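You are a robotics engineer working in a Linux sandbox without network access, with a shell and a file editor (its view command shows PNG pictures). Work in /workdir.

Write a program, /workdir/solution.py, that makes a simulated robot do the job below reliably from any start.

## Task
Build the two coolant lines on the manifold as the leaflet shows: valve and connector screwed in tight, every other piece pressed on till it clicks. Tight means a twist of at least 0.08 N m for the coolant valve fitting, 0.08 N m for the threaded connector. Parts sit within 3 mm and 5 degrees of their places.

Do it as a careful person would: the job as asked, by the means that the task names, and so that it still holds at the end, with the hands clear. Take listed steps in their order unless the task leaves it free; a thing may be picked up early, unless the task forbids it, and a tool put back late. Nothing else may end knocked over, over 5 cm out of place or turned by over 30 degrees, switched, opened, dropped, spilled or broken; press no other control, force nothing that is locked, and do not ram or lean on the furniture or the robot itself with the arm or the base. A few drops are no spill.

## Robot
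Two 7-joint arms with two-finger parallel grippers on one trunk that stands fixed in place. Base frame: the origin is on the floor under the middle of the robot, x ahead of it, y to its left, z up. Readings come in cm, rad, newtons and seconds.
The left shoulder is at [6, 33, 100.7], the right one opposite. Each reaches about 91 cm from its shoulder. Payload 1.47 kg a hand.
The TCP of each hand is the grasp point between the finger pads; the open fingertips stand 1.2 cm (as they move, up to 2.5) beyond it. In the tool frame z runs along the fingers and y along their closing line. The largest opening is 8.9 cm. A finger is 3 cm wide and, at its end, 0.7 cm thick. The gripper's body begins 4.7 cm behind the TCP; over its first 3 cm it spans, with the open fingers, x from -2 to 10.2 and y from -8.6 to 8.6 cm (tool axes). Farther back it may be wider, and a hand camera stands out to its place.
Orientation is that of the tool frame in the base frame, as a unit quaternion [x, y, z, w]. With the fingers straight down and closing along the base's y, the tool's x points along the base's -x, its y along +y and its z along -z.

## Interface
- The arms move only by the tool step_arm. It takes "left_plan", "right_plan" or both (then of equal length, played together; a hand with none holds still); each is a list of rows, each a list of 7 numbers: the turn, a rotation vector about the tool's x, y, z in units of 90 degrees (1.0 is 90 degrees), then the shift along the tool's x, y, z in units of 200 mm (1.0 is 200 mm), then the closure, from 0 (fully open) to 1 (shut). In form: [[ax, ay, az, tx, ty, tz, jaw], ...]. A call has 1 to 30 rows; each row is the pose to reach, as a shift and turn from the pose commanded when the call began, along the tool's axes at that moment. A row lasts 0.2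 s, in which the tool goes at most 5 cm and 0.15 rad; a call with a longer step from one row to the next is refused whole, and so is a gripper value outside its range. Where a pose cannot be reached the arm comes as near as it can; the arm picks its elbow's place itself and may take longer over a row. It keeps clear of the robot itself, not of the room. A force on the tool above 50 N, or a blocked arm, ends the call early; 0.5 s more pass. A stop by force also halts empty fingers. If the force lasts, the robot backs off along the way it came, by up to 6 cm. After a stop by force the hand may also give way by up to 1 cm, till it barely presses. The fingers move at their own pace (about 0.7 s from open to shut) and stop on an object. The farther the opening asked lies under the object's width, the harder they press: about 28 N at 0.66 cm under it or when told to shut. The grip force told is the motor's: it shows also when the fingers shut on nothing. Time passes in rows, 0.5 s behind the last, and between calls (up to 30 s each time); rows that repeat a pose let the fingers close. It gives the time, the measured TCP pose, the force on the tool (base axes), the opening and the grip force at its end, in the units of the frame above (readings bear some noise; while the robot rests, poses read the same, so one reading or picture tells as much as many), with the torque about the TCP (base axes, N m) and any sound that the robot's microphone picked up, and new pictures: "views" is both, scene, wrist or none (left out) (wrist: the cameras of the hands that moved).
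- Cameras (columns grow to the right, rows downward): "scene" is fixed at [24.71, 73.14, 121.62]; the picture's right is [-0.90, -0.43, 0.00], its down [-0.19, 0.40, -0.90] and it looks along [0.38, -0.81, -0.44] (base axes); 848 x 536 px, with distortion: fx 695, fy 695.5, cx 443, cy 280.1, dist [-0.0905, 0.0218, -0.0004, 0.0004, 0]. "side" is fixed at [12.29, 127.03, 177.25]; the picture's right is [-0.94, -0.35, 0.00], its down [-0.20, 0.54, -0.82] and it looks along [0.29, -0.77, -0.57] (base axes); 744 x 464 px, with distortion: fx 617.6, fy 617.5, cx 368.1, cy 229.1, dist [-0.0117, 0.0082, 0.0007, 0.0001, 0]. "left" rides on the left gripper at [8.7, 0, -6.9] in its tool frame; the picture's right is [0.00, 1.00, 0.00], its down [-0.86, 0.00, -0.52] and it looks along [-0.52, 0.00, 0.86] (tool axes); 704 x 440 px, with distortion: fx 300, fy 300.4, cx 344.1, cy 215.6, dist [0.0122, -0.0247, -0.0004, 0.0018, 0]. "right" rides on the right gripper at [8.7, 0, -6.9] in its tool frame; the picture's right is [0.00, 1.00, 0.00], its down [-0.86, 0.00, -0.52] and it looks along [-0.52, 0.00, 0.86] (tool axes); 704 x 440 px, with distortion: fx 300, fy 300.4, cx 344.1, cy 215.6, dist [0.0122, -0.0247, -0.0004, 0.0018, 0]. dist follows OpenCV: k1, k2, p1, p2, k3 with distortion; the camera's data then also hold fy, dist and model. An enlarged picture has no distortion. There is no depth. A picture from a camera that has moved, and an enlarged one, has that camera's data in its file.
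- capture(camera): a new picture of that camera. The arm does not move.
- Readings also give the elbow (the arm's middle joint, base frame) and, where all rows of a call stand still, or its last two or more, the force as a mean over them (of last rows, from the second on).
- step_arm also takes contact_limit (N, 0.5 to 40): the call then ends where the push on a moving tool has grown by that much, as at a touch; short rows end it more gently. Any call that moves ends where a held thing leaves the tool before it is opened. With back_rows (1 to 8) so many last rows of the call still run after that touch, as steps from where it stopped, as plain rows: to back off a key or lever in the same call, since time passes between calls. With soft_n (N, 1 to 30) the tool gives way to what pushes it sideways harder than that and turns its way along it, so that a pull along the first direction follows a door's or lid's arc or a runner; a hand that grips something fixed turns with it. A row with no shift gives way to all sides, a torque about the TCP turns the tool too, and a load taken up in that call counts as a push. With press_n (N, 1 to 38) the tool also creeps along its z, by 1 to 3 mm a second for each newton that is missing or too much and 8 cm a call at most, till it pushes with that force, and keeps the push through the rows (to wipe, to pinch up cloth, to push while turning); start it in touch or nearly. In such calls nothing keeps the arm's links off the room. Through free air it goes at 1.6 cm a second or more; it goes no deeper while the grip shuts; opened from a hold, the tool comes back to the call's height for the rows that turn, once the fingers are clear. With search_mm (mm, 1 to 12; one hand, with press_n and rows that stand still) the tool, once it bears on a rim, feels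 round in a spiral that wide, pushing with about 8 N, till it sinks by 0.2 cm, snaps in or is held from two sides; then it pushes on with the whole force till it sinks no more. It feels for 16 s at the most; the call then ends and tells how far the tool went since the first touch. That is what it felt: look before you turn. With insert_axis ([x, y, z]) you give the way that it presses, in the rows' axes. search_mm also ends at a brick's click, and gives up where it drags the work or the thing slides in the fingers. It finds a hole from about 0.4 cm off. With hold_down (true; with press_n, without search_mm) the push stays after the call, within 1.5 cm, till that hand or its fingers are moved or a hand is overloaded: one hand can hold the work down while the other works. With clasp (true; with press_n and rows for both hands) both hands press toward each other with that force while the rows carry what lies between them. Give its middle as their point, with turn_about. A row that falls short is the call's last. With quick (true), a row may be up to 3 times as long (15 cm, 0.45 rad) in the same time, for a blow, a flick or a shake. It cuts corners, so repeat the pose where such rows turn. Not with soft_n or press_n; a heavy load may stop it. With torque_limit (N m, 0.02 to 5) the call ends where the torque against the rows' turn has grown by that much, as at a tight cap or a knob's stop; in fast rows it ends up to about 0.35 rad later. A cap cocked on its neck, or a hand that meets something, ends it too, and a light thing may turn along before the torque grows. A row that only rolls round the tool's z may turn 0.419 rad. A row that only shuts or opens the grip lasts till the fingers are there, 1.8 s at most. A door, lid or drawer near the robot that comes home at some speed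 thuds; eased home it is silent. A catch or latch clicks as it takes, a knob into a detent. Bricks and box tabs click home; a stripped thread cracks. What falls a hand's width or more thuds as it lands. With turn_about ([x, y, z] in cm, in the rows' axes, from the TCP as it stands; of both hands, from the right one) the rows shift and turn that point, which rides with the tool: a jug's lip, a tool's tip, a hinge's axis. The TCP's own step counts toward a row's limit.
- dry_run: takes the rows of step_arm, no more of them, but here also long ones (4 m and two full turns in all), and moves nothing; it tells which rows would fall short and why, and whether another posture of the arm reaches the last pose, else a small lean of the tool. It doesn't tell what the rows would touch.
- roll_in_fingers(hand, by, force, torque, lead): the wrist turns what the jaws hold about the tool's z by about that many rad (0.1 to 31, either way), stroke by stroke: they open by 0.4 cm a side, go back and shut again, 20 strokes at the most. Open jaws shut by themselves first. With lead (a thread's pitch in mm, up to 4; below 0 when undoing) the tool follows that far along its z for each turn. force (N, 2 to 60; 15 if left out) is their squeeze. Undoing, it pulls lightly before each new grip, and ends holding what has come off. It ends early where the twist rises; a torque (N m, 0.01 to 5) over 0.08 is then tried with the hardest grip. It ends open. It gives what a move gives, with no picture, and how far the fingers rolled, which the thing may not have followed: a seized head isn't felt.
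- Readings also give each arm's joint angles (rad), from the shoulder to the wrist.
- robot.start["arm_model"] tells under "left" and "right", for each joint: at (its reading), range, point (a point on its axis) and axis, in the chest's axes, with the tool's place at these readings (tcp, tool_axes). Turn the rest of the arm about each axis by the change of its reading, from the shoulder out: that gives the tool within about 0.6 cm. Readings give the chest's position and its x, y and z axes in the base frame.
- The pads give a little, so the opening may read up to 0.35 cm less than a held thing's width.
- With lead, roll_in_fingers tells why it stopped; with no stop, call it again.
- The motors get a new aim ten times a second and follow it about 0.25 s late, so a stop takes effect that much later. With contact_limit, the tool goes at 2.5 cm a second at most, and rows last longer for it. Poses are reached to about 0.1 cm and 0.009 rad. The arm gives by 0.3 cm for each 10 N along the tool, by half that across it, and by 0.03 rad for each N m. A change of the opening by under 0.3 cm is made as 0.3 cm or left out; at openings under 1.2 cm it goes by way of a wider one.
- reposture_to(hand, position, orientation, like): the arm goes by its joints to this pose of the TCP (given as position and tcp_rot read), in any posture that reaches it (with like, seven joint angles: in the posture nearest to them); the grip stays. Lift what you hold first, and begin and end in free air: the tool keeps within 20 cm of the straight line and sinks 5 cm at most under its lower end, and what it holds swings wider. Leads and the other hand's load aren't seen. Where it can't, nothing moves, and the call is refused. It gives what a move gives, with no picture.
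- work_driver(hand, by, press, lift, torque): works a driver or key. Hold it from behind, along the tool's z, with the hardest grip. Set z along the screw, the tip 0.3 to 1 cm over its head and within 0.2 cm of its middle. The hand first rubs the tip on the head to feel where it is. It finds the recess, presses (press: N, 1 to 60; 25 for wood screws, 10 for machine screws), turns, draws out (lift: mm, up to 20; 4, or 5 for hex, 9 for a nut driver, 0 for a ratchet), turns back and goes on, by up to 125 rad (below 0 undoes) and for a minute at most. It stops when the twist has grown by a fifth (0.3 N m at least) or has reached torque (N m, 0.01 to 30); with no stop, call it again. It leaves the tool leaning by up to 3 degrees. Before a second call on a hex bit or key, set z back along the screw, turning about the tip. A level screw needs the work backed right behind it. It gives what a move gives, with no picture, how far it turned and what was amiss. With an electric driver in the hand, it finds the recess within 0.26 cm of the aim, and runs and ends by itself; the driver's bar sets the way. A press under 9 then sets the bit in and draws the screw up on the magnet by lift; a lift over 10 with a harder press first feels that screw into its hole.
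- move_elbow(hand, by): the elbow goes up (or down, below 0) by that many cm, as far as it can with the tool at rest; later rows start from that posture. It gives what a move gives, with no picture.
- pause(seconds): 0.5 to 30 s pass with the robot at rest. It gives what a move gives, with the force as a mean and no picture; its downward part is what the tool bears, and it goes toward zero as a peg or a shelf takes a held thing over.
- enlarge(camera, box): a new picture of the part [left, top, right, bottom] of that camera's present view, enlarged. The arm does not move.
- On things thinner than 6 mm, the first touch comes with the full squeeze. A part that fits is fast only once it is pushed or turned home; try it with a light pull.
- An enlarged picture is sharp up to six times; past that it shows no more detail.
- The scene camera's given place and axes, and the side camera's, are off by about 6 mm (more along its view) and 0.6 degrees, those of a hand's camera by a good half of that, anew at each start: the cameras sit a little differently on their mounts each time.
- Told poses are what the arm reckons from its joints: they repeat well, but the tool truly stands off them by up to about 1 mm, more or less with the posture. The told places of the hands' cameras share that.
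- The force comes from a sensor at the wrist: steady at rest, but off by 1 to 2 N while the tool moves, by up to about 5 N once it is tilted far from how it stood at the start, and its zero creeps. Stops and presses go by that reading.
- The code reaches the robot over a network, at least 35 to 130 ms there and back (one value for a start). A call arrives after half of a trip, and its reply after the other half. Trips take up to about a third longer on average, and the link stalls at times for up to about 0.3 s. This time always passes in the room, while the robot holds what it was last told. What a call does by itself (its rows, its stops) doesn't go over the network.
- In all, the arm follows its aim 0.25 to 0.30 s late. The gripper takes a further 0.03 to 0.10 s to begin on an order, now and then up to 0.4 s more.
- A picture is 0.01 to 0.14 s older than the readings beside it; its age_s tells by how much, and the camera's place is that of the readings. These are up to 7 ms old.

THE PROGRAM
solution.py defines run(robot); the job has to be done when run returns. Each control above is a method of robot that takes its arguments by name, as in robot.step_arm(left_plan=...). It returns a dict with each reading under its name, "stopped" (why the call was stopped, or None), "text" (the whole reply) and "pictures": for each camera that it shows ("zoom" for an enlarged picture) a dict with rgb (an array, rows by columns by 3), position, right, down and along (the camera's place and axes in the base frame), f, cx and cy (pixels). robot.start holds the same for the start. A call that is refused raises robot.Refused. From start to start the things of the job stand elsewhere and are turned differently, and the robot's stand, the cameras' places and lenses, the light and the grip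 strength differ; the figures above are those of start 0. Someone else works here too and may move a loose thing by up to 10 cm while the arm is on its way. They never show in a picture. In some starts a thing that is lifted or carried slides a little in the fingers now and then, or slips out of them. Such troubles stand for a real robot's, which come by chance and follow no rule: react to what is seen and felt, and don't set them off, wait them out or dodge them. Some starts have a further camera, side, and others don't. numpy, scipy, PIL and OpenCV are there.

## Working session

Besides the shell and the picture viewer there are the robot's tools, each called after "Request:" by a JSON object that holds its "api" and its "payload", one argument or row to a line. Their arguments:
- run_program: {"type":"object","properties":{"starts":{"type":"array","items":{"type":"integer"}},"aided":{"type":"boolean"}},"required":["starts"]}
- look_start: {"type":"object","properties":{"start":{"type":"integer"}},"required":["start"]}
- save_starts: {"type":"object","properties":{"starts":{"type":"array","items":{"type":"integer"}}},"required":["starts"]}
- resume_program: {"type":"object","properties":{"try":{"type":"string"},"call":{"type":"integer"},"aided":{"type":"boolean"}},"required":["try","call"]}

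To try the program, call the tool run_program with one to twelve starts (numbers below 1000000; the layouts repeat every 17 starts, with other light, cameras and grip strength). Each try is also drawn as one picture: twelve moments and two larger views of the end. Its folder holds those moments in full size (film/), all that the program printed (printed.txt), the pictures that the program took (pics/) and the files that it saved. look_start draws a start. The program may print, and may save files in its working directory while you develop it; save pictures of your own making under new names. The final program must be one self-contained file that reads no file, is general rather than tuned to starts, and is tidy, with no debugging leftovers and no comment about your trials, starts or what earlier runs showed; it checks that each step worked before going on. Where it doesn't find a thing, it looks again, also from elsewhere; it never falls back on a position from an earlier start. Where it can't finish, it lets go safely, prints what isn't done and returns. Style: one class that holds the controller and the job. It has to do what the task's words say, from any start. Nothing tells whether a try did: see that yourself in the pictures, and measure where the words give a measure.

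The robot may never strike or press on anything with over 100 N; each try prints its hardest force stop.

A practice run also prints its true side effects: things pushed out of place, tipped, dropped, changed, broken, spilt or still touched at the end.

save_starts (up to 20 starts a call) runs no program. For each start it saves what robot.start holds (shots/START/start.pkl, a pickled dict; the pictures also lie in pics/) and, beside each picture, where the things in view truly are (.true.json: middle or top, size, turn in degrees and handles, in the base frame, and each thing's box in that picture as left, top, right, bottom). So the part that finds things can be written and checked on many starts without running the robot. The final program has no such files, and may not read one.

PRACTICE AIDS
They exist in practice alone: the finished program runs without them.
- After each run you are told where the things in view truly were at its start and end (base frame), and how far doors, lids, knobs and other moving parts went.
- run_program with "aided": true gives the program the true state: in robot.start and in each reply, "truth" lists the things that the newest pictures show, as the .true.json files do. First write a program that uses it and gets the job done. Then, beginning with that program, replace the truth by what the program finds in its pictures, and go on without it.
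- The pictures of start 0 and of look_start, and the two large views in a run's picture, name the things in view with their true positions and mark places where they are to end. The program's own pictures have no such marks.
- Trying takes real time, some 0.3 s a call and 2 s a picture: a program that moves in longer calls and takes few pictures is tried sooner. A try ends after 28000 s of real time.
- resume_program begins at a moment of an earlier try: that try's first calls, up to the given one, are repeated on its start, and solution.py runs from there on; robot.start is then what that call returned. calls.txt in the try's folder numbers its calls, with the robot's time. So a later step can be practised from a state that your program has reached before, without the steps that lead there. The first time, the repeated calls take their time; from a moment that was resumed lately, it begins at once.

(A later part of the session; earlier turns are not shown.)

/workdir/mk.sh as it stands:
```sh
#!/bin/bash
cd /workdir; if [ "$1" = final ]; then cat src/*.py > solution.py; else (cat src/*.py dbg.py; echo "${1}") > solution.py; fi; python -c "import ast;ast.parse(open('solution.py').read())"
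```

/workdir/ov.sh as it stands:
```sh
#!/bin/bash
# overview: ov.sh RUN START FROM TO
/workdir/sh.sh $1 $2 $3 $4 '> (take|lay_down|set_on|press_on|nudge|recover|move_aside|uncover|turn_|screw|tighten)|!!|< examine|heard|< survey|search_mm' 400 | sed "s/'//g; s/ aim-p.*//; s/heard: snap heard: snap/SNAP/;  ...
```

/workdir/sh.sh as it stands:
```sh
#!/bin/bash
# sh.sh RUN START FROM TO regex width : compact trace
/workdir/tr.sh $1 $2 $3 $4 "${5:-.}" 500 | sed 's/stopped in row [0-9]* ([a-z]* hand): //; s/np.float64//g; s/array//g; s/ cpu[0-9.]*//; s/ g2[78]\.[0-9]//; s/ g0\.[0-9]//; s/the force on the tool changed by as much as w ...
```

```bash
cd /workdir && sed -n '525,700p' src/g_class.py; cat sim.py
```

```text
            hand = self.nearest_hand(target)
            try:
                self.go_to_vantage(hand, self.vantages(hand, np.array(target, float), distance),
                                   lambda spot: 5 * angle_between(spot.sight, sight) + 1.5 * (1 + spot.turn[1, 1]))
            except Setback:
                continue
            views += [self.look(hand, (left * width, 0, (left + 0.57) * width, 0.68 * height)) for left in (0, 0.43)]
        if len(views) < 6:
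            raise Setback("the bench cannot be looked over")
        self.ends = np.sort([*self.ends, *bench_ends(views, pose())])[[0, -1]]
        front, back = free_depth(views)
        wanted = [step.shape for step in self.steps if not step.part]
        self.loose = find_parts(views, (BACK > front - 2) & (BACK < back + 1) & (BESIDE < 48), wanted, self.built())
        self.ground = map_ground(views, front, back, self.loose + self.built())
        self.remap()
        self.set_lane(1.0)

    def inspect(self, part, views):
        """Fits a loose part and its neighbours to near views."""
        everything = self.loose + self.built()
        for near in sorted(self.loose, key=lambda other: distance_between(other, part)):
            if distance_between(near, part) < 7:
                trial = Record(shape=near.shape, frame=near.frame)
                if refine(trial, views, [other for other in everything if other is not near]) > 0.42:
                    near.frame = trial.frame
                elif near is part:
                    raise Setback(f"the {part.shape.name} is not where it was")
        self.remap()

    # ------------------------------------------------------------ planning

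    def approach(self, hand, tool, terrain, near=None):
        """The posture for a tool pose that the arm can also come down to from over everything, or None."""
        found = self.posture(hand, tool, near, terrain)
        rise = max(5.5, 2.0 - headroom(terrain.passing, carry(tool, np.vstack(hand_points(3.0)))))
        raised = found and self.posture(hand, shifted(tool, rise * Z), found.joints, terrain)
        return found if raised and abs(raised.joints - found.joints)[5:].max() < 1.5 else None

    def best_pinch(self, part, others, hands, purpose, sequel):
        """The best way for one of the hands to take a part that also allows what is to follow, or None.

        The sequel gives the worth of what follows, or None, from a hand, the part's pose in it and the width.
        """
        terrain = self.terrain_with(others)
        options = pinches(part, terrain, purpose)
        for option in options:
            option.merit += self.whim()
        plans, settled, worth = [], set(), {}
        for option in sorted(options, key=lambda option: -option.merit):
            held, attitude = inverse(option.tool) @ part.frame, np.round(option.tool[:3, :3], 2).tobytes()
            for hand in hands if attitude not in settled else ():
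                key = hand, *np.round(8 * held[:3, 2]), *np.round(4 * held[:3, 3])
                if key not in worth:
                    worth[key] = sequel(hand, held, option.width)
                if worth[key] is not None:
                    settled.add(attitude)
                    found = self.approach(hand, option.tool, terrain)
                    if found:
                        value = option.merit + worth[key] - 0.4 * found.cost + 0.2 * (hand == self.active)
                        plans.append(Record(**vars(option), hand=hand, joints=found.joints, held=held, purpose=purpose,
                                            value=value))
            if len(plans) > 24:
                break
        return max(plans, key=lambda plan: plan.value, default=None)

    def best_tool(self, hand, tools, terrain, near=None):
        """Of tool poses with their merit, the best one that the arm reaches, or None."""
        plans = []
        outward = unit((tools[0][0][:3, 3] - self.shoulder(hand)) * [1, 1, 0]) if tools else None
        for tool, merit in sorted(tools, key=lambda entry: -entry[1] - entry[0][:3, 2] @ outward):
            found = self.approach(hand, tool, terrain, near) if len(plans) < 5 else None
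            if found:
                plans.append(Record(tool=tool, joints=found.joints, value=merit - 0.4 * found.cost))
        return max(plans, key=lambda plan: plan.value, default=None)

    def fitting_pinch(self, part, step, hands):
        """The best way to take a part from where it lies straight to its place, with the earlier steps done."""
        earlier = self.steps[:self.steps.index(step)]
        others = [other for other in self.others(part) if self.step_of(other) not in earlier]
        others += [before.part or before for before in earlier]
        terrain = self.terrain_with(others)

        def sequel(hand, held, width):
            plan = self.best_tool(hand, upright_tools(step, held, width, terrain, True), terrain)
            return plan and plan.value

        return self.best_pinch(part, others, hands, FITTING, sequel)

    def step_of(self, part):
        """The last step that may still need this part."""
        return [step for step in self.steps if step.shape is part.shape and not step.part][-1]

    def lies_ready(self, part):
        """Whether the fingers get a good hold of a part where it lies, in a way that fits its step."""
        plan = self.fitting_pinch(part, self.step_of(part), self.hands)
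        return plan is not None and plan.merit > 2.0

    def places_for(self, part, clear_of):
        """Free spots, each as a list of poses for a part: first where it would lie ready, then anywhere else."""
        heights = with_parts(self.ground, self.others(part) + self.built())
        here, around, spare = part.frame, spread(heights, 0.8), []
        spots = [spot for spot in free_spots(heights, part.shape)
                 if not clear_of or length(spot - middle_of(clear_of)) > 12]
        used = [spot for shape, spot in self.laid if shape is part.shape]
        for spot in sorted(spots[:8], key=lambda spot: sum(length(spot - old) < 2 for old in used)):
            ready, free = [], []
            for heading in np.radians([0, 180, 90, 270, 45, 135, 225, 315]):
                part.frame = laid_down(part.shape, spot, heading, pose(TOOL_DOWN.T) @ here)
                if headroom(around, carry(part.frame, part.shape.skin)) > -0.1 and max(apart(part.frame, here)) > 0.7:
                    (ready if self.lies_ready(part) else free).append((spot, heading))
            part.frame = here
            if free and length(spot - carry(here, part.shape.middle)) > 5:
                spare.append(free)
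            if ready:
                yield ready
        yield from spare

    def moving_pinch(self, part, places, hands, purpose):
        """The best way to take a part to one of these places."""
        others = self.others(part) + self.built()
        terrain = self.terrain_with(others)

        def sequel(hand, held, width):
            plan = self.best_tool(hand, laying_tools(part.shape, places, held, width, terrain, 1.2), terrain)
            return plan and plan.value

        return self.best_pinch(part, others, hands, purpose, sequel)

    def ease(self, part, others, purpose=MOVING):
        """The merit of the best way to pick a part up at all, among these others and what is built."""
        plan = self.best_pinch(part, others + self.built(), self.hands, purpose, lambda *_: 0.0)
        return plan.merit if plan else -np.inf

    # ------------------------------------------------------------ handling

    def plan_closely(self, part, planner):
        """Looks closely at a loose part and brings the hand above it, as the planner (given the hands) says."""
        plan = planner(self.hands)
        if plan is None:
            return None
        hand, middle = plan.hand, middle_of(part)
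        self.inspect(part, self.close_views(hand, middle, 7.0, 0.87, count=4 if part.shape is VALVE else 2))
        plan = planner([hand])
        if plan:
            self.hover(hand, plan.tool, plan.joints, 5.5)
            heights = with_parts(self.ground, self.others(part) + self.built())
            if coverage(part.shape, part.frame, self.look_at(hand, middle, 7.0), heights) < 0.7:
                raise Setback(f"the {part.shape.name} has been moved")
        return plan

    def take(self, part, planner):
        """Picks up a loose part as the planner says, and tells whether it found a way."""
        plan = self.plan_closely(part, planner)
        if plan is None:
            return False
        hand = plan.hand
        self.grip(hand, plan.opening)
        self.move_freely(hand, shifted(plan.tool, -2.2 * plan.down))
        touched = self.glide(hand, plan.tool, 0.25, contact_limit=3)
        miss = (self.tool(hand) - plan.tool)[:3, 3]
        if touched:
            self.glide(hand, shifted(self.tool(hand), -0.02 * plan.down))
        if -miss @ plan.down > max(0.2, plan.depth - 0.3):
            raise Setback(f"the fingers met something beside the {part.shape.name}")
        self.grip(hand, 0.0)
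        slack = WIDEST if plan.purpose == GATHERING else 0.8 * (part.shape is VALVE)
        if not max(0.5, plan.width - 0.5 - slack) < self.width(hand) < plan.width + 0.3 + slack:
            raise Setback(f"the fingers did not close on the {part.shape.name}")
        slid = (self.tool(hand) - plan.tool)[:3, 3] @ plan.tool[:3, :3] * [1, 0, 1]
        self.held = Record(hand=hand, part=part, pose=shifted(plan.held, -slid), width=self.width(hand))
        if part.shape is VALVE and plan.purpose == FITTING:
            self.held.pose[1, 3] = np.sign(self.held.pose[1, 1]) * (self.held.width / 2 - 1.08)
        self.loose.remove(part)
        self.remap()
        self.move_freely(hand, shifted(self.tool(hand), -1.5 * plan.down), 0.5)
        self.rise(hand, 3.5)
"""offline whole-job simulation: planning and routing only"""
import an
from st import *
import traceback
RUNS={**{s:43 for s in(0,1,3,5,6,7,9)},**{s:44 for s in(8,10,11,12,13,14,15,16)},2:39,4:37}
def survey_views(s):
    P=log(RUNS[s],s)['pics']; i=[p['tag'] for p in P].index('survey'); out=[]
    while i<len(P) and P[i]['tag']=='survey': out.append(V(P[i])); i+=1
    return out
def resurvey(s):
    views=survey_views(s); front,back=free_depth(views)
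    loose=find_parts(views,(BACK>front-2)&(BACK<back+1)&(BESIDE<48),ALLS,[])
    pickle.dump((map_ground(views,front,back,loose),[(p.shape.name,p.frame) for p in loose],bench_ends(views,pose())),open(f'/tmp/sv{s}.pkl','wb'))
    return s,len(loose),bench_ends(views,pose()),round(front,1)
def surveyed(s):
    L=log(RUNS[s],s); tr=open(f'runs/{RUNS[s]:03d}_start{s}/trace.txt').read().splitlines()
    n=[int(l[1:l.index(']')]) for l in tr if '> survey' in l][0]
    c=CoolantLines(Mock(start(s),globals()))
    for k,v in _U(io.BytesIO(zlib.decompress(L['states'][n]))).load().items(): setattr(c,k,v)
    g,loose,bench,lane,hands=L['snaps'][0]
    g,loose,ends=pickle.load(open(f'/tmp/sv{s}.pkl','rb')); c.ends=np.sort([*c.ends,*ends])[[0,-1]]
    c.ground,c.loose,c.bench,c.hands=g,parts_of(loose),bench,hands
    c.steps=leaflet_steps()
    if not hasattr(c,'resting') or c.resting is None: c.resting=dict.fromkeys(HANDS)
    c.remap(); c.set_lane(1.0)
    return c
from st import _U
def simulate(s,verbose=False,mod=None,c=None):
    c=c or surveyed(s); c.robot=M=Mock2(start(s),globals()); M.bind(c); out=[]; ymin=[0.0]; worst=[9.0]
    if mod: mod(c)
    step_arm=M.step_arm
    def sa(**k):
        r=step_arm(**k); h='left' if 'left_plan' in k else 'right'
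        ymin[0]=min(ymin[0],c.arm_places(h,r[h+'_joint angles'])[1][:,1].min()); return r
    M.step_arm=sa; car=[]; FREE=[]
    ga=c.go_along
    def go_along(h,way):
        FREE.append(freedom(c.arms[h],way).min())
        if c.held: car.extend(carry(c.arm_places(h,way)[0]@c.held.pose,c.held.part.shape.middle))
        return ga(h,way)
    c.go_along=go_along
    M.roll_in_fingers=lambda **k:{'stopped':None,'text':''}
    c.look_at=lambda *a:None; c.inspect=lambda *a:None; c.check_hold=lambda:None; an.coverage=lambda *a:1.0
    want=[2.0]
    def grip(h,o):
        c.opening[h]=o; c.state[h+'_gripper_width']=o if o>0 else want[0]
    c.grip=grip
    bp=c.best_pinch
    def best_pinch(*a):
        p=bp(*a)
        if p: want[0]=p.width
        return p
    c.best_pinch=best_pinch
    pt=c.pinch_top
    def pinch_top(step,turn,headings=None,crown=None):
        want[0]=(crown or step.shape.crown)[1]; return pt(step,turn,headings,crown)
    c.pinch_top=pinch_top
    c.push=lambda h,f:True
    c.relax=lambda h:None
    c.settle=lambda *a:None
    c.wiggle=lambda h:None
    gl=c.glide
    def glide(h,goal,stride=1.5,swing=0.12,**o):
        if o.get('contact_limit')==3 and not c.held and c.opening[h]>0:
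            low=headroom(c.ground,carry(goal,hand_points(round(c.opening[h],1))[0]))
            if low<0: gl(h,shifted(goal,-low*Z),stride,swing); return 'touch'
        return gl(h,goal,stride,swing,**o)
    c.glide=glide
    def tighten(step):
        h=c.pinch_top(step,-1.9*Z)[0]; c.twist(h,-1.7); c.let_go_of_top(h)
        step.part.frame=step.frame@pose(rot_z(0.1)); return True
    c.tighten=tighten
    def examine(step):
        middle, facing = carry(step.frame, step.shape.middle), step.part.frame[:3, 1] if step.shape is VALVE else None
        c.close_views(c.nearest_hand(middle), middle, step.shape.radius + 2.5, 0.55, facing)
        tw=yaw_of(step.frame[:3,:3].T@step.part.frame[:3,:3]); hi=0.0 if step.fast else 0.4
        if step.shape is not VALVE: tw=step.shape.wide*((tw+np.pi/2)%np.pi-np.pi/2)
        step.part.frame=step.frame@pose(rot_z(tw),hi*Z); c.remap()
        return Record(twist=tw,high=hi,askew=0.0)
    c.examine=examine
    def bt(step):
        m=carry(step.frame,4.5*Z); c.close_views(c.nearest_hand(m),m,6.5,0.7); return 0.0
    c.branch_twist=bt
    pushed=[None]; bpu=c.best_push
    def best_push(part,hands):
        p=bpu(part,hands); pushed[0]=p and (part,p); return p
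    c.best_push=best_push
    def survey(*a):
        if pushed[0]:
            part,p=pushed[0]; pushed[0]=None; f=shifted(part.frame,p.shift); H=with_parts(c.ground,c.others(part))
            part.frame=shifted(f,-max(0,headroom(H,carry(f,part.shape.skin)))*Z); c.remap(); out.append(f'push:{part.shape.name[:3]}{p.shift[:2].round()}')
    c.survey=survey
    def note(name,fmt):
        f=getattr(c,name)
        def g(*a):
            t=time.process_time(); r=f(*a); m=fmt(a,r)
            if m: out.append(m); verbose and print(m,f'{time.process_time()-t:.0f}s',flush=True)
            return r
        setattr(c,name,g)
    note('lay_down',lambda a,r:'mv:'+c.loose[-1].shape.name[:3]+(str(middle_of(c.loose[-1]).round()) if verbose else ''))
    if verbose:
        for nm in('move_aside','uncover','nudge'): note(nm,lambda a,r,nm=nm:f'  {nm} {a[0].shape.name} {middle_of(a[0]).round()} {r}')
    note('carry_out',lambda a,r:a[0].shape.name[:3].upper())
    def pr(*a): out.append('!'+a[0].replace('Setback: ','')); verbose and print(*a,flush=True)
    an.print=pr; an.ATTEMPTS=3
    t=time.process_time()
    try: c.build(); ok=all(x.done for x in c.steps); c.persist(c.withdraw,c.clear_hand)
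    except Exception: ok=False; out.append(traceback.format_exc()[-500:])
    return f"{s:2d} {'OK ' if ok else 'BAD'} rows{M.rows} cpu{time.process_time()-t:.0f} y{ymin[0]:.1f} free{np.sort(FREE)[:6].round(2).tolist()} carry n{len(car)} high{sum(p[2]>11 for p in car)} front{sum(p[0]<-3 for p in car)} "+' '.join(out),c
def one(s): return simulate(s)[0]
if __name__=='__main__':
    S=eval(sys.argv[1])
    if len(sys.argv)>2:
        from multiprocessing import Pool
        print(Pool(2).map(resurvey,S))
    elif isinstance(S,int): print(simulate(S,True)[0])
    else:
        from multiprocessing import Pool
        for r in Pool(2).imap(one,S): print(r,flush=True)
```

```bash
cd /workdir && ./mk.sh 'TRIES=6' && rm -rf src_069 && cp -r src src_069
```

```text
(no output)
```

Request:
{"api": "run_program", "payload": {
  "starts": [88,89,90,91,92,93,94,95,96,97,98,99]
}}

```text
start 88: the program ran to its end; ended at 1954 s after 1034 calls; force stops 0; side effects: none; picture: runs/072_start88/film.png
truly, at the start (base frame, cm): coolant valve fitting middle [73.9, 11.1, 72.9], turned -41.0 degrees; threaded connector middle [69.7, -14.0, 73.0], turned 147.0 degrees; short hose piece middle [53.5, 13.8, 73.0], turned 158.0 degrees; two-way branch middle [54.1, -20.4, 72.9], turned 113.0 degrees; round nozzle middle [74.5, -10.4, 72.8], turned -81.0 degrees; round nozzle middle [71.8, -22.2, 72.8], turned 173.0 degrees; long hose piece middle [63.1, -35.0, 74.0], turned 167.0 degrees; flat nozzle middle [68.7, -8.8, 72.8], turned 119.0 degrees; knurled chuck nut middle [58.2, 26.7, 74.3], turned -90.0 degrees; hose board middle [64.2, 12.3, 73.0], turned -100.0 degrees; depth stop middle [64.8, 26.7, 74.5], turned -90.0 degrees; chuck parts board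 middle [64.0, 26.7, 73.2], turned -90.0 degrees; long steel blank middle [70.6, 26.7, 77.2], turned -90.0 degrees; hose board middle [61.3, -33.7, 73.0], turned -102.0 degrees; spares box middle [62.0, -47.8, 74.2], turned 4.0 degrees
truly, at the end (base frame, cm): coolant valve fitting middle [61.5, -6.2, 77.4], turned -89.0 degrees; threaded connector middle [62.0, -13.4, 76.5], turned 92.0 degrees; short hose piece middle [62.0, -13.4, 79.6], turned 35.0 degrees; two-way branch middle [62.0, -13.4, 83.1], turned 90.0 degrees; round nozzle middle [62.0, -15.4, 85.9], turned 161.0 degrees; round nozzle middle [62.0, -11.4, 86.0], turned 138.0 degrees; long hose piece middle [62.0, -6.2, 83.1], turned 138.0 degrees; flat nozzle middle [62.0, -6.1, 87.8], turned 91.0 degrees; spares box middle [62.0, -47.8, 74.2], turned 4.0 degrees; knurled chuck nut middle [58.2, 26.7, 74.3], turned -90.0 degrees; hose board middle [61.3, -33.7, 73.0], turned -102.0 degrees; spares box middle [63.0, -56.8, 74.2], turned -3.0 degrees; depth stop middle [64.8, 26.7, 74.5], turned -90.0 degrees; chuck parts board middle [64.0, 26.7, 73.2], turned -90.0 degrees; long steel blank middle [70.6, 26.7, 77.2], turned -90.0 degrees; collet board middle [64.0, 58.7, 72.9], turned -90.0 degrees
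[1034] Both coolant lines are built.
calls 1034 clock 1954 cpu 187

start 89: the program ran to its end; ended at 1690 s after 832 calls; force stops 0; side effects: none; picture: runs/072_start89/film.png
truly, at the start (base frame, cm): coolant valve fitting middle [46.7, -33.5, 73.2], turned -39.0 degrees; threaded connector middle [33.3, -60.8, 74.0], turned 44.0 degrees; short hose piece middle [50.4, -24.9, 73.0], turned 81.0 degrees; two-way branch middle [62.1, -39.1, 72.9], turned -52.0 degrees; round nozzle middle [58.3, -31.5, 72.8], turned -135.0 degrees; round nozzle middle [41.2, -42.9, 72.8], turned -51.0 degrees; long hose piece middle [35.8, -51.6, 74.0], turned 50.0 degrees; flat nozzle middle [46.8, -51.5, 72.8], turned -150.0 degrees; knurled chuck nut middle [74.2, -8.1, 74.3], turned -135.0 degrees; hose board middle [65.3, -27.3, 73.0], turned -136.0 degrees; hose board middle [38.4, -57.6, 73.0], turned -139.0 degrees; spares box middle [24.2, -63.5, 74.2], turned -41.0 degrees; depth stop middle [78.8, -12.8, 74.5], turned -135.0 degrees; chuck parts board middle [78.3, -12.2, 73.2], turned -135.0 degrees; coolant line leaflet middle [61.2, -58.7, 86.7], turned -136.0 degrees; long steel blank middle [82.9, -16.9, 77.2], turned -135.0 degrees
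truly, at the end (base frame, cm): coolant valve fitting middle [53.2, -33.7, 77.4], turned -135.0 degrees; threaded connector middle [48.5, -39.2, 76.5], turned 30.0 degrees; short hose piece middle [48.5, -39.2, 79.6], turned 123.0 degrees; two-way branch middle [48.5, -39.2, 83.1], turned 44.0 degrees; round nozzle middle [47.1, -40.5, 86.0], turned 29.0 degrees; round nozzle middle [49.9, -37.8, 86.0], turned 79.0 degrees; long hose piece middle [53.6, -34.1, 83.1], turned 91.0 degrees; flat nozzle middle [53.6, -34.1, 87.8], turned 45.0 degrees; coolant line leaflet middle [61.2, -58.7, 86.7], turned -136.0 degrees; hose board middle [38.4, -57.6, 73.0], turned -139.0 degrees; spares box middle [24.2, -63.5, 74.2], turned -41.0 degrees; hose board middle [65.3, -27.3, 73.0], turned -136.0 degrees
[832] Both coolant lines are built.
calls 832 clock 1690 cpu 211

start 90: the program ran to its end; ended at 2628 s after 1277 calls; force stops 0; side effects: none; picture: runs/072_start90/film.png
truly, at the start (base frame, cm): coolant valve fitting middle [67.5, 4.1, 73.1], turned 25.0 degrees; threaded connector middle [71.7, -35.9, 73.0], turned 123.0 degrees; short hose piece middle [57.0, 9.9, 73.0], turned -97.0 degrees; two-way branch middle [79.1, 11.8, 72.9], turned 73.0 degrees; round nozzle middle [56.8, 4.6, 72.8], turned 99.0 degrees; round nozzle middle [68.6, -17.5, 72.8], turned 159.0 degrees; long hose piece middle [66.6, -15.5, 73.0], turned -38.0 degrees; flat nozzle middle [75.2, -14.8, 72.8], turned 111.0 degrees; hose board middle [67.0, -27.3, 73.0], turned -90.0 degrees
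truly, at the end (base frame, cm): coolant valve fitting middle [66.5, -1.2, 77.4], turned -90.0 degrees; threaded connector middle [67.0, -8.4, 76.5], turned 84.0 degrees; short hose piece middle [67.0, -8.4, 79.6], turned 179.0 degrees; two-way branch middle [67.0, -8.4, 83.1], turned 90.0 degrees; round nozzle middle [67.0, -10.4, 86.0], turned -128.0 degrees; round nozzle middle [67.0, -6.4, 85.9], turned 26.0 degrees; long hose piece middle [67.0, -1.2, 83.1], turned 58.0 degrees; flat nozzle middle [67.0, -1.2, 87.8], turned 89.0 degrees; knurled chuck nut middle [63.2, 31.7, 74.3], turned -90.0 degrees; spares box middle [67.0, -42.8, 74.2], turned 4.0 degrees; hose board middle [67.0, -27.3, 73.0], turned -90.0 degrees; depth stop middle [69.8, 31.7, 74.5], turned -90.0 degrees; spares box middle [68.0, -51.8, 74.2], turned -3.0 degrees; chuck parts board middle [69.0, 31.7, 73.2], turned -90.0 degrees
[1277] Both coolant lines are built.
calls 1277 clock 2628 cpu 253

start 91: the program ran to its end; ended at 2367 s after 1000 calls; force stops 0; side effects: none; picture: runs/072_start91/film.png
truly, at the start (base frame, cm): coolant valve fitting middle [53.2, -23.7, 72.9], turned -142.0 degrees; threaded connector middle [42.0, -65.1, 73.0], turned -131.0 degrees; short hose piece middle [55.4, -42.8, 73.0], turned 41.0 degrees; two-way branch middle [57.5, -37.6, 73.1], turned 132.0 degrees; round nozzle middle [62.1, -26.5, 72.8], turned 33.0 degrees; round nozzle middle [37.2, -45.2, 73.8], turned 67.0 degrees; long hose piece middle [24.5, -51.0, 73.0], turned 32.0 degrees; flat nozzle middle [43.2, -36.9, 72.9], turned 127.0 degrees; hose board middle [39.5, -49.2, 73.0], turned -138.0 degrees; spares box middle [24.2, -63.5, 74.2], turned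 -41.0 degrees; spares box middle [18.6, -70.6, 74.2], turned -48.0 degrees; spares box middle [33.1, -73.0, 74.2], turned -47.0 degrees; coolant line leaflet middle [67.9, -51.1, 86.7], turned -138.0 degrees; knurled chuck nut middle [74.2, -8.1, 74.3], turned -135.0 degrees
truly, at the end (base frame, cm): coolant valve fitting middle [53.3, -33.7, 77.4], turned -136.0 degrees; threaded connector middle [48.5, -39.2, 76.5], turned 30.0 degrees; short hose piece middle [48.5, -39.2, 79.6], turned 164.0 degrees; two-way branch middle [48.5, -39.2, 83.1], turned 45.0 degrees; round nozzle middle [47.1, -40.5, 86.0], turned -85.0 degrees; round nozzle middle [49.9, -37.7, 86.0], turned 101.0 degrees; long hose piece middle [53.6, -34.1, 83.1], turned 89.0 degrees; flat nozzle middle [53.6, -34.1, 87.8], turned 47.0 degrees; hose board middle [39.5, -49.2, 73.0], turned -138.0 degrees; coolant line leaflet middle [67.9, -51.1, 86.7], turned -138.0 degrees; spares box middle [24.2, -63.5, 74.2], turned -41.0 degrees
[1000] Both coolant lines are built.
calls 1000 clock 2367 cpu 952

start 92: the program ran to its end; ended at 2001 s after 923 calls; force stops 0; side effects: none; picture: runs/072_start92/film.png
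truly, at the start (base frame, cm): coolant valve fitting middle [60.4, -43.7, 72.9], turned 101.0 degrees; threaded connector middle [64.4, -31.4, 73.0], turned 99.0 degrees; short hose piece middle [72.8, -13.3, 73.0], turned 37.0 degrees; two-way branch middle [60.0, -29.2, 72.9], turned -100.0 degrees; round nozzle middle [73.0, -30.8, 72.8], turned 15.0 degrees; round nozzle middle [46.6, -54.7, 73.8], turned 39.0 degrees; long hose piece middle [50.3, -50.1, 73.5], turned 120.0 degrees; flat nozzle middle [52.3, -20.7, 72.8], turned -139.0 degrees; spares box middle [24.2, -63.5, 74.2], turned -41.0 degrees; hose board middle [44.8, -57.1, 73.0], turned -131.0 degrees; spares box middle [33.1, -73.0, 74.2], turned -47.0 degrees; spares box middle [18.6, -70.6, 74.2], turned -48.0 degrees; spares box middle [27.3, -79.5, 74.2], turned -42.0 degrees; coolant line leaflet middle [70.5, -54.5, 86.7], turned -135.0 degrees
truly, at the end (base frame, cm): coolant valve fitting middle [53.3, -33.7, 77.4], turned -135.0 degrees; threaded connector middle [48.5, -39.2, 76.5], turned 31.0 degrees; short hose piece middle [48.5, -39.2, 79.6], turned -55.0 degrees; two-way branch middle [48.5, -39.2, 83.1], turned 46.0 degrees; round nozzle middle [47.1, -40.6, 86.0], turned 101.0 degrees; round nozzle middle [49.9, -37.7, 86.0], turned 63.0 degrees; long hose piece middle [53.6, -34.1, 83.1], turned 23.0 degrees; flat nozzle middle [53.6, -34.1, 87.8], turned 46.0 degrees; hose board middle [44.8, -57.1, 73.0], turned -131.0 degrees; coolant line leaflet middle [70.5, -54.5, 86.7], turned -135.0 degrees; spares box middle [24.2, -63.5, 74.2], turned -41.0 degrees
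[923] Both coolant lines are built.
calls 923 clock 2001 cpu 524

start 93: the program ran to its end; ended at 150 s after 71 calls; force stops 1, the hardest at 50 N; side effects: none; picture: runs/072_start93/film.png
truly, at the start (base frame, cm): coolant valve fitting middle [64.3, 4.4, 72.9], turned 70.0 degrees; threaded connector middle [74.4, -13.5, 73.0], turned 2.0 degrees; short hose piece middle [53.1, 18.1, 74.0], turned -60.0 degrees; two-way branch middle [74.0, 19.4, 72.9], turned 176.0 degrees; round nozzle middle [60.4, 21.6, 73.8], turned -81.0 degrees; round nozzle middle [80.1, -20.9, 72.8], turned -29.0 degrees; long hose piece middle [70.0, -11.9, 73.0], turned 13.0 degrees; flat nozzle middle [72.5, -6.4, 72.8], turned -81.0 degrees; knurled chuck nut middle [58.2, 31.7, 74.3], turned -90.0 degrees; door middle [-5.0, -62.2, 99.9], turned to 0.0 degrees (shut 0.0, open 100.0); hose board middle [60.1, 19.1, 73.0], turned -91.0 degrees; depth stop middle [64.8, 31.7, 74.5], turned -90.0 degrees; chuck parts board middle [64.0, 31.7, 73.2], turned -90.0 degrees; long steel blank middle [70.6, 31.7, 77.2], turned -90.0 degrees
truly, at the end (base frame, cm): coolant valve fitting middle [64.3, 4.4, 72.9], turned 70.0 degrees; threaded connector middle [74.4, -13.5, 73.0], turned 2.0 degrees; short hose piece middle [53.1, 18.1, 74.0], turned -60.0 degrees; two-way branch middle [74.0, 19.4, 72.9], turned 176.0 degrees; round nozzle middle [60.4, 21.6, 73.8], turned -81.0 degrees; round nozzle middle [80.1, -20.9, 72.8], turned -29.0 degrees; long hose piece middle [70.0, -11.9, 73.0], turned 13.0 degrees; flat nozzle middle [72.5, -6.4, 72.8], turned -81.0 degrees; spares box middle [62.0, -42.8, 74.2], turned 4.0 degrees; spares box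 middle [63.0, -51.8, 74.2], turned -3.0 degrees; knurled chuck nut middle [58.2, 31.7, 74.3], turned -90.0 degrees; spares box middle [75.0, -43.3, 74.2], turned -2.0 degrees; depth stop middle [64.8, 31.7, 74.5], turned -90.0 degrees; spares box middle [75.5, -52.0, 74.2], turned 3.0 degrees; chuck parts board middle [64.0, 31.7, 73.2], turned -90.0 degrees; hose board middle [71.5, -25.0, 73.0], turned -83.0 degrees
truly, parts that move: door turns from 0 (shut) to 100 (open) degrees: 0 at the start, 0 to 0 on the way, -0 at the end
[32] Setback: the arm did not get through: it fell short.
[37] Setback: the arm did not get through: it fell short.
[54] Setback: the arm did not get through: it fell short.
[59] Setback: the arm did not get through: stopped in row 5 (right hand): the force on the tool passed its limit at 50 N (the readings are from after the stop); the commanded pose is now the measured one.
[64] Setback: the arm did not get through: stopped in row 9 (right hand): the arm was blocked (forearm on something outside); the commanded pose is now the measured one.
[69] Setback: the arm did not get through: stopped in row 9 (right hand): the arm was blocked (forearm on something outside); the commanded pose is now the measured one.
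[71] Not done: valve, connector, short hose, branch, round nozzle, round nozzle, long hose, flat nozzle
calls 71 clock 150 cpu 45

start 94: the program ran to its end; ended at 1866 s after 909 calls; force stops 0; side effects: none; picture: runs/072_start94/film.png
truly, at the start (base frame, cm): coolant valve fitting middle [45.8, -30.6, 72.9], turned -44.0 degrees; threaded connector middle [46.2, -52.9, 73.2], turned -80.0 degrees; short hose piece middle [73.7, -32.3, 73.0], turned -173.0 degrees; two-way branch middle [45.1, -43.8, 72.9], turned -111.0 degrees; round nozzle middle [47.0, -25.7, 72.8], turned 135.0 degrees; round nozzle middle [44.1, -63.7, 72.8], turned -73.0 degrees; long hose piece middle [47.7, -57.8, 73.0], turned 103.0 degrees; flat nozzle middle [60.8, -34.3, 72.8], turned -16.0 degrees; hose board middle [35.8, -53.1, 73.0], turned -139.0 degrees; spares box middle [24.2, -63.5, 74.2], turned -41.0 degrees; spares box middle [33.1, -73.0, 74.2], turned -47.0 degrees; spares box middle [18.6, -70.6, 74.2], turned -48.0 degrees; coolant line leaflet middle [70.9, -53.1, 86.7], turned -135.0 degrees
truly, at the end (base frame, cm): coolant valve fitting middle [53.3, -33.7, 77.4], turned -135.0 degrees; threaded connector middle [48.5, -39.2, 76.5], turned 17.0 degrees; short hose piece middle [48.5, -39.2, 79.6], turned 98.0 degrees; two-way branch middle [48.5, -39.2, 83.1], turned 45.0 degrees; round nozzle middle [49.9, -37.8, 86.0], turned 153.0 degrees; round nozzle middle [47.1, -40.5, 86.0], turned 127.0 degrees; long hose piece middle [53.6, -34.1, 83.1], turned 89.0 degrees; flat nozzle middle [53.6, -34.1, 87.8], turned 45.0 degrees; hose board middle [35.8, -53.1, 73.0], turned -139.0 degrees; coolant line leaflet middle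 [70.9, -53.1, 86.7], turned -135.0 degrees; spares box middle [24.2, -63.5, 74.2], turned -41.0 degrees
[909] Both coolant lines are built.
calls 909 clock 1866 cpu 441

start 95: the program ran to its end; ended at 3140 s after 1524 calls; force stops 0; side effects: none; picture: runs/072_start95/film.png
truly, at the start (base frame, cm): coolant valve fitting middle [69.5, -1.0, 73.9], turned 99.0 degrees; threaded connector middle [73.9, -15.6, 73.0], turned -20.0 degrees; short hose piece middle [70.2, -5.8, 73.0], turned -179.0 degrees; two-way branch middle [82.6, 21.5, 73.1], turned -77.0 degrees; round nozzle middle [57.8, 9.5, 72.8], turned -179.0 degrees; round nozzle middle [78.3, -18.9, 72.8], turned -81.0 degrees; long hose piece middle [67.4, -26.8, 73.0], turned -121.0 degrees; flat nozzle middle [79.5, -12.5, 72.8], turned -120.0 degrees; spares box middle [67.0, -32.8, 74.2], turned 4.0 degrees; hose board middle [65.0, -16.5, 73.0], turned -87.0 degrees; spares box middle [68.0, -41.8, 74.2], turned -3.0 degrees; spares box middle [80.0, -33.3, 74.2], turned -2.0 degrees; knurled chuck nut middle [63.2, 41.7, 74.3], turned -90.0 degrees
truly, at the end (base frame, cm): coolant valve fitting middle [66.5, 8.8, 77.4], turned -90.0 degrees; threaded connector middle [67.0, 1.6, 76.5], turned 60.0 degrees; short hose piece middle [67.0, 1.6, 79.6], turned -152.0 degrees; two-way branch middle [67.0, 1.6, 83.1], turned -90.0 degrees; round nozzle middle [67.0, -0.4, 86.0], turned -128.0 degrees; round nozzle middle [67.0, 3.6, 85.9], turned 160.0 degrees; long hose piece middle [67.0, 8.8, 83.1], turned -16.0 degrees; flat nozzle middle [67.0, 8.8, 87.8], turned 90.0 degrees; knurled chuck nut middle [63.2, 41.7, 74.3], turned -90.0 degrees; spares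 box middle [67.0, -32.9, 74.2], turned 3.0 degrees; hose board middle [65.0, -16.5, 73.0], turned -87.0 degrees; depth stop middle [69.8, 41.7, 74.5], turned -90.0 degrees; chuck parts board middle [69.0, 41.7, 73.2], turned -90.0 degrees; spares box middle [68.0, -41.8, 74.2], turned -3.0 degrees; long steel blank middle [75.6, 41.7, 77.2], turned -90.0 degrees
[1421] Setback: the arm did not get through: stopped in row 7 (right hand): the arm was blocked; the commanded pose is now the measured one.
[1524] Both coolant lines are built.
calls 1524 clock 3140 cpu 565

start 96: the program ran to its end; ended at 2202 s after 1131 calls; force stops 0; side effects: none; picture: runs/072_start96/film.png
truly, at the start (base frame, cm): coolant valve fitting middle [63.0, 24.9, 73.5], turned 92.0 degrees; threaded connector middle [75.6, -2.8, 73.0], turned -38.0 degrees; short hose piece middle [55.7, -4.1, 73.0], turned 123.0 degrees; two-way branch middle [71.6, -2.4, 72.9], turned -66.0 degrees; round nozzle middle [71.6, 2.2, 72.8], turned -59.0 degrees; round nozzle middle [76.8, -28.5, 72.8], turned -26.0 degrees; long hose piece middle [56.5, -24.0, 74.0], turned -118.0 degrees; flat nozzle middle [67.5, -21.3, 73.8], turned -52.0 degrees; hose board middle [62.2, -22.3, 73.0], turned -92.0 degrees; knurled chuck nut middle [58.2, 36.7, 74.3], turned -90.0 degrees; spares box middle [62.0, -37.8, 74.2], turned 4.0 degrees; depth stop middle [64.8, 36.7, 74.5], turned -90.0 degrees; chuck parts board middle [64.0, 36.7, 73.2], turned -90.0 degrees; hose board middle [69.5, 19.4, 73.0], turned -70.0 degrees; long steel blank middle [70.6, 36.7, 77.2], turned -90.0 degrees
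truly, at the end (base frame, cm): coolant valve fitting middle [61.5, 3.8, 77.4], turned -90.0 degrees; threaded connector middle [62.0, -3.4, 76.5], turned 169.0 degrees; short hose piece middle [62.0, -3.4, 79.6], turned -135.0 degrees; two-way branch middle [62.0, -3.4, 83.1], turned 92.0 degrees; round nozzle middle [62.1, -5.4, 86.0], turned 175.0 degrees; round nozzle middle [61.9, -1.4, 86.0], turned -178.0 degrees; long hose piece middle [62.0, 3.8, 83.1], turned 169.0 degrees; flat nozzle middle [62.0, 3.8, 87.8], turned -90.0 degrees; knurled chuck nut middle [58.2, 36.7, 74.3], turned -90.0 degrees; spares box middle [62.0, -37.8, 74.2], turned 4.0 degrees; depth stop middle [64.8, 36.7, 74.5], turned -90.0 degrees; chuck parts board middle [64.0, 36.7, 73.2], turned -90.0 degrees; spares box middle [63.0, -46.8, 74.2], turned -3.0 degrees; hose board middle [62.2, -22.3, 73.0], turned -92.0 degrees; long steel blank middle [70.6, 36.7, 77.2], turned -90.0 degrees
[253] Setback: the arm did not get through: stopped in row 12 (right hand): the held thing left the tool; the commanded pose is now the measured one.
[931] Setback: the arm did not get through: stopped in row 6 (right hand): the held thing left the tool; the commanded pose is now the measured one.
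[1131] Both coolant lines are built.
calls 1131 clock 2202 cpu 255

start 97: the program ran to its end; ended at 2425 s after 1264 calls; force stops 0; side effects: none; picture: runs/072_start97/film.png
truly, at the start (base frame, cm): coolant valve fitting middle [68.2, -10.2, 72.9], turned -158.0 degrees; threaded connector middle [63.5, -19.4, 73.0], turned -73.0 degrees; short hose piece middle [53.4, 19.9, 73.4], turned 150.0 degrees; two-way branch middle [53.4, -13.2, 72.9], turned -1.0 degrees; round nozzle middle [62.9, 4.0, 72.8], turned -132.0 degrees; round nozzle middle [64.4, -24.0, 72.8], turned -31.0 degrees; long hose piece middle [72.6, -30.3, 73.0], turned 147.0 degrees; flat nozzle middle [77.1, -37.2, 72.8], turned -146.0 degrees; hose board middle [62.5, 13.1, 73.0], turned -87.0 degrees; knurled chuck nut middle [58.2, 26.7, 74.3], turned -90.0 degrees; depth stop middle [64.8, 26.7, 74.5], turned -90.0 degrees; chuck parts board middle [64.0, 26.7, 73.2], turned -90.0 degrees; long steel blank middle [70.6, 26.7, 77.2], turned -90.0 degrees; hose board middle [61.3, -32.0, 73.0], turned -86.0 degrees
truly, at the end (base frame, cm): coolant valve fitting middle [61.5, -6.2, 77.4], turned -90.0 degrees; threaded connector middle [62.0, -13.4, 76.5], turned 75.0 degrees; short hose piece middle [62.0, -13.4, 79.6], turned 158.0 degrees; two-way branch middle [62.0, -13.4, 83.1], turned 90.0 degrees; round nozzle middle [62.0, -15.4, 86.0], turned -128.0 degrees; round nozzle middle [62.0, -11.4, 85.9], turned 174.0 degrees; long hose piece middle [62.0, -6.2, 83.1], turned 37.0 degrees; flat nozzle middle [62.0, -6.2, 87.8], turned 90.0 degrees; spares box middle [62.0, -47.8, 74.2], turned 4.0 degrees; knurled chuck nut middle [58.2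, 26.7, 74.3], turned -90.0 degrees; hose board middle [61.3, -32.0, 73.0], turned -86.0 degrees; spares box middle [63.0, -56.8, 74.2], turned -3.0 degrees; depth stop middle [64.8, 26.7, 74.5], turned -90.0 degrees; chuck parts board middle [64.0, 26.7, 73.2], turned -90.0 degrees; long steel blank middle [70.6, 26.7, 77.2], turned -90.0 degrees; collet board middle [64.0, 58.7, 72.9], turned -90.0 degrees
[337] Setback: the valve does not stand in its place.
[910] Setback: the long hose is not where it was.
[1020] Setback: the long hose does not stand in its place.
[1264] Both coolant lines are built.
calls 1264 clock 2425 cpu 226

start 98: the program ran to its end; ended at 2007 s after 1079 calls; force stops 0; side effects: none; picture: runs/072_start98/film.png
truly, at the start (base frame, cm): coolant valve fitting middle [74.1, 16.3, 73.3], turned -68.0 degrees; threaded connector middle [73.9, -24.9, 73.0], turned 0.0 degrees; short hose piece middle [65.1, 10.6, 73.4], turned -155.0 degrees; two-way branch middle [61.7, 19.0, 73.9], turned 108.0 degrees; round nozzle middle [59.8, 4.2, 72.8], turned 155.0 degrees; round nozzle middle [63.5, -17.0, 72.8], turned -121.0 degrees; long hose piece middle [53.4, -37.3, 73.0], turned 87.0 degrees; flat nozzle middle [71.0, -18.8, 72.8], turned 137.0 degrees; knurled chuck nut middle [58.2, 31.7, 74.3], turned -90.0 degrees; hose board middle [65.2, 19.0, 73.0], turned -93.0 degrees; depth stop middle [64.8, 31.7, 74.5], turned -90.0 degrees; hose board middle [63.0, -28.5, 73.0], turned -95.0 degrees; chuck parts board middle [64.0, 31.7, 73.2], turned -90.0 degrees; long steel blank middle [70.6, 31.7, 77.2], turned -90.0 degrees; spares box middle [62.0, -42.8, 74.2], turned 4.0 degrees
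truly, at the end (base frame, cm): coolant valve fitting middle [61.5, -1.2, 77.4], turned -92.0 degrees; threaded connector middle [62.0, -8.4, 76.5], turned -104.0 degrees; short hose piece middle [62.0, -8.4, 79.6], turned -115.0 degrees; two-way branch middle [62.0, -8.4, 83.1], turned 93.0 degrees; round nozzle middle [62.0, -10.4, 86.0], turned -36.0 degrees; round nozzle middle [61.9, -6.4, 86.0], turned 144.0 degrees; long hose piece middle [62.0, -1.2, 83.1], turned -156.0 degrees; flat nozzle middle [62.0, -1.2, 87.8], turned 90.0 degrees; knurled chuck nut middle [58.2, 31.7, 74.3], turned -90.0 degrees; spares box middle [62.0, -42.8, 74.2], turned 4.0 degrees; hose board middle [63.0, -28.5, 73.0], turned -95.0 degrees; depth stop middle [64.8, 31.7, 74.5], turned -90.0 degrees; chuck parts board middle [64.0, 31.7, 73.2], turned -90.0 degrees; long steel blank middle [70.6, 31.7, 77.2], turned -90.0 degrees; spares box middle [63.0, -51.8, 74.2], turned -3.0 degrees
[456] Setback: the arm did not get through: stopped in row 11 (right hand): the arm was blocked (forearm on something outside); the commanded pose is now the measured one.
[1079] Both coolant lines are built.
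calls 1079 clock 2006 cpu 180

start 99: the program ran to its end; ended at 2623 s after 1285 calls; force stops 0; side effects: none; picture: runs/072_start99/film.png
truly, at the start (base frame, cm): coolant valve fitting middle [62.6, 16.4, 72.9], turned 22.0 degrees; threaded connector middle [61.4, -0.9, 73.0], turned 161.0 degrees; short hose piece middle [57.2, 35.5, 73.0], turned 75.0 degrees; two-way branch middle [76.9, -3.9, 72.9], turned -122.0 degrees; round nozzle middle [79.1, 33.1, 72.8], turned 59.0 degrees; round nozzle middle [65.4, -3.1, 72.8], turned 66.0 degrees; long hose piece middle [76.3, -22.8, 73.0], turned 86.0 degrees; flat nozzle middle [78.8, -16.3, 72.8], turned 11.0 degrees; hose board middle [67.0, -17.3, 73.0], turned -90.0 degrees; knurled chuck nut middle [63.2, 41.7, 74.3], turned -90.0 degrees; hose board middle [67.7, 28.3, 73.0], turned -94.0 degrees
truly, at the end (base frame, cm): coolant valve fitting middle [66.5, 8.8, 77.4], turned -90.0 degrees; threaded connector middle [67.0, 1.6, 76.5], turned 134.0 degrees; short hose piece middle [67.0, 1.6, 79.6], turned -163.0 degrees; two-way branch middle [67.0, 1.6, 83.1], turned 91.0 degrees; round nozzle middle [79.6, -14.7, 72.8], turned -141.0 degrees; round nozzle middle [67.1, -0.4, 86.0], turned -91.0 degrees; long hose piece middle [81.6, -23.1, 73.0], turned -89.0 degrees; flat nozzle middle [66.8, -17.3, 73.8], turned 91.0 degrees; knurled chuck nut middle [63.2, 41.7, 74.3], turned -90.0 degrees; spares box middle [67.0, -32.8, 74.2], turned 4.0 degrees; depth stop middle [69.8, 41.7, 74.5], turned -90.0 degrees; chuck parts board middle [69.0, 41.7, 73.2], turned -90.0 degrees; hose board middle [67.0, -17.3, 73.0], turned -90.0 degrees; spares box middle [68.0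, -41.8, 74.2], turned -3.0 degrees; hose board middle [67.7, 28.3, 73.0], turned -94.0 degrees; long steel blank middle [75.6, 41.7, 77.2], turned -90.0 degrees
[173] Setback: the branch is not where it was.
[355] Setback: the arm did not get through: stopped in row 9 (right hand): the held thing left the tool; the commanded pose is now the measured one.
[969] Setback: the arm cannot get above the place.
[1033] Setback: the arm cannot get above the place.
[1086] Setback: no arm reaches the place from above.
[1142] Setback: the arm cannot get above the place.
[1203] Setback: the arm cannot get above the place.
[1285] Setback: the arm cannot get above the place.
[1285] Not done: round nozzle, round nozzle, long hose, flat nozzle
calls 1285 clock 2623 cpu 613
```

```bash
cd /workdir; ./ov.sh 72 93 0 75 220 | head -120
```

```text
[32] !! Setback: the arm did not get through: it fell short.
[37] !! Setback: the arm did not get through: it fell short.
[54] !! Setback: the arm did not get through: it fell short.
[59] !! Setback: the arm did not get through: the force on the tool passed its limit at 50 N (the readings are from after the stop); the commanded pose is now the measured one.
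[64] !! Setback: the arm did not get through: the arm was blocked (forearm on something outside); the commanded pose is now the measured one.
[69] !! Setback: the arm did not get through: the arm was blocked (forearm on something outside); the commanded pose is now the measured one.
[71] !! Not done: valve, connector, short hose, branch, round nozzle, round nozzle, long hose, flat nozzle
```

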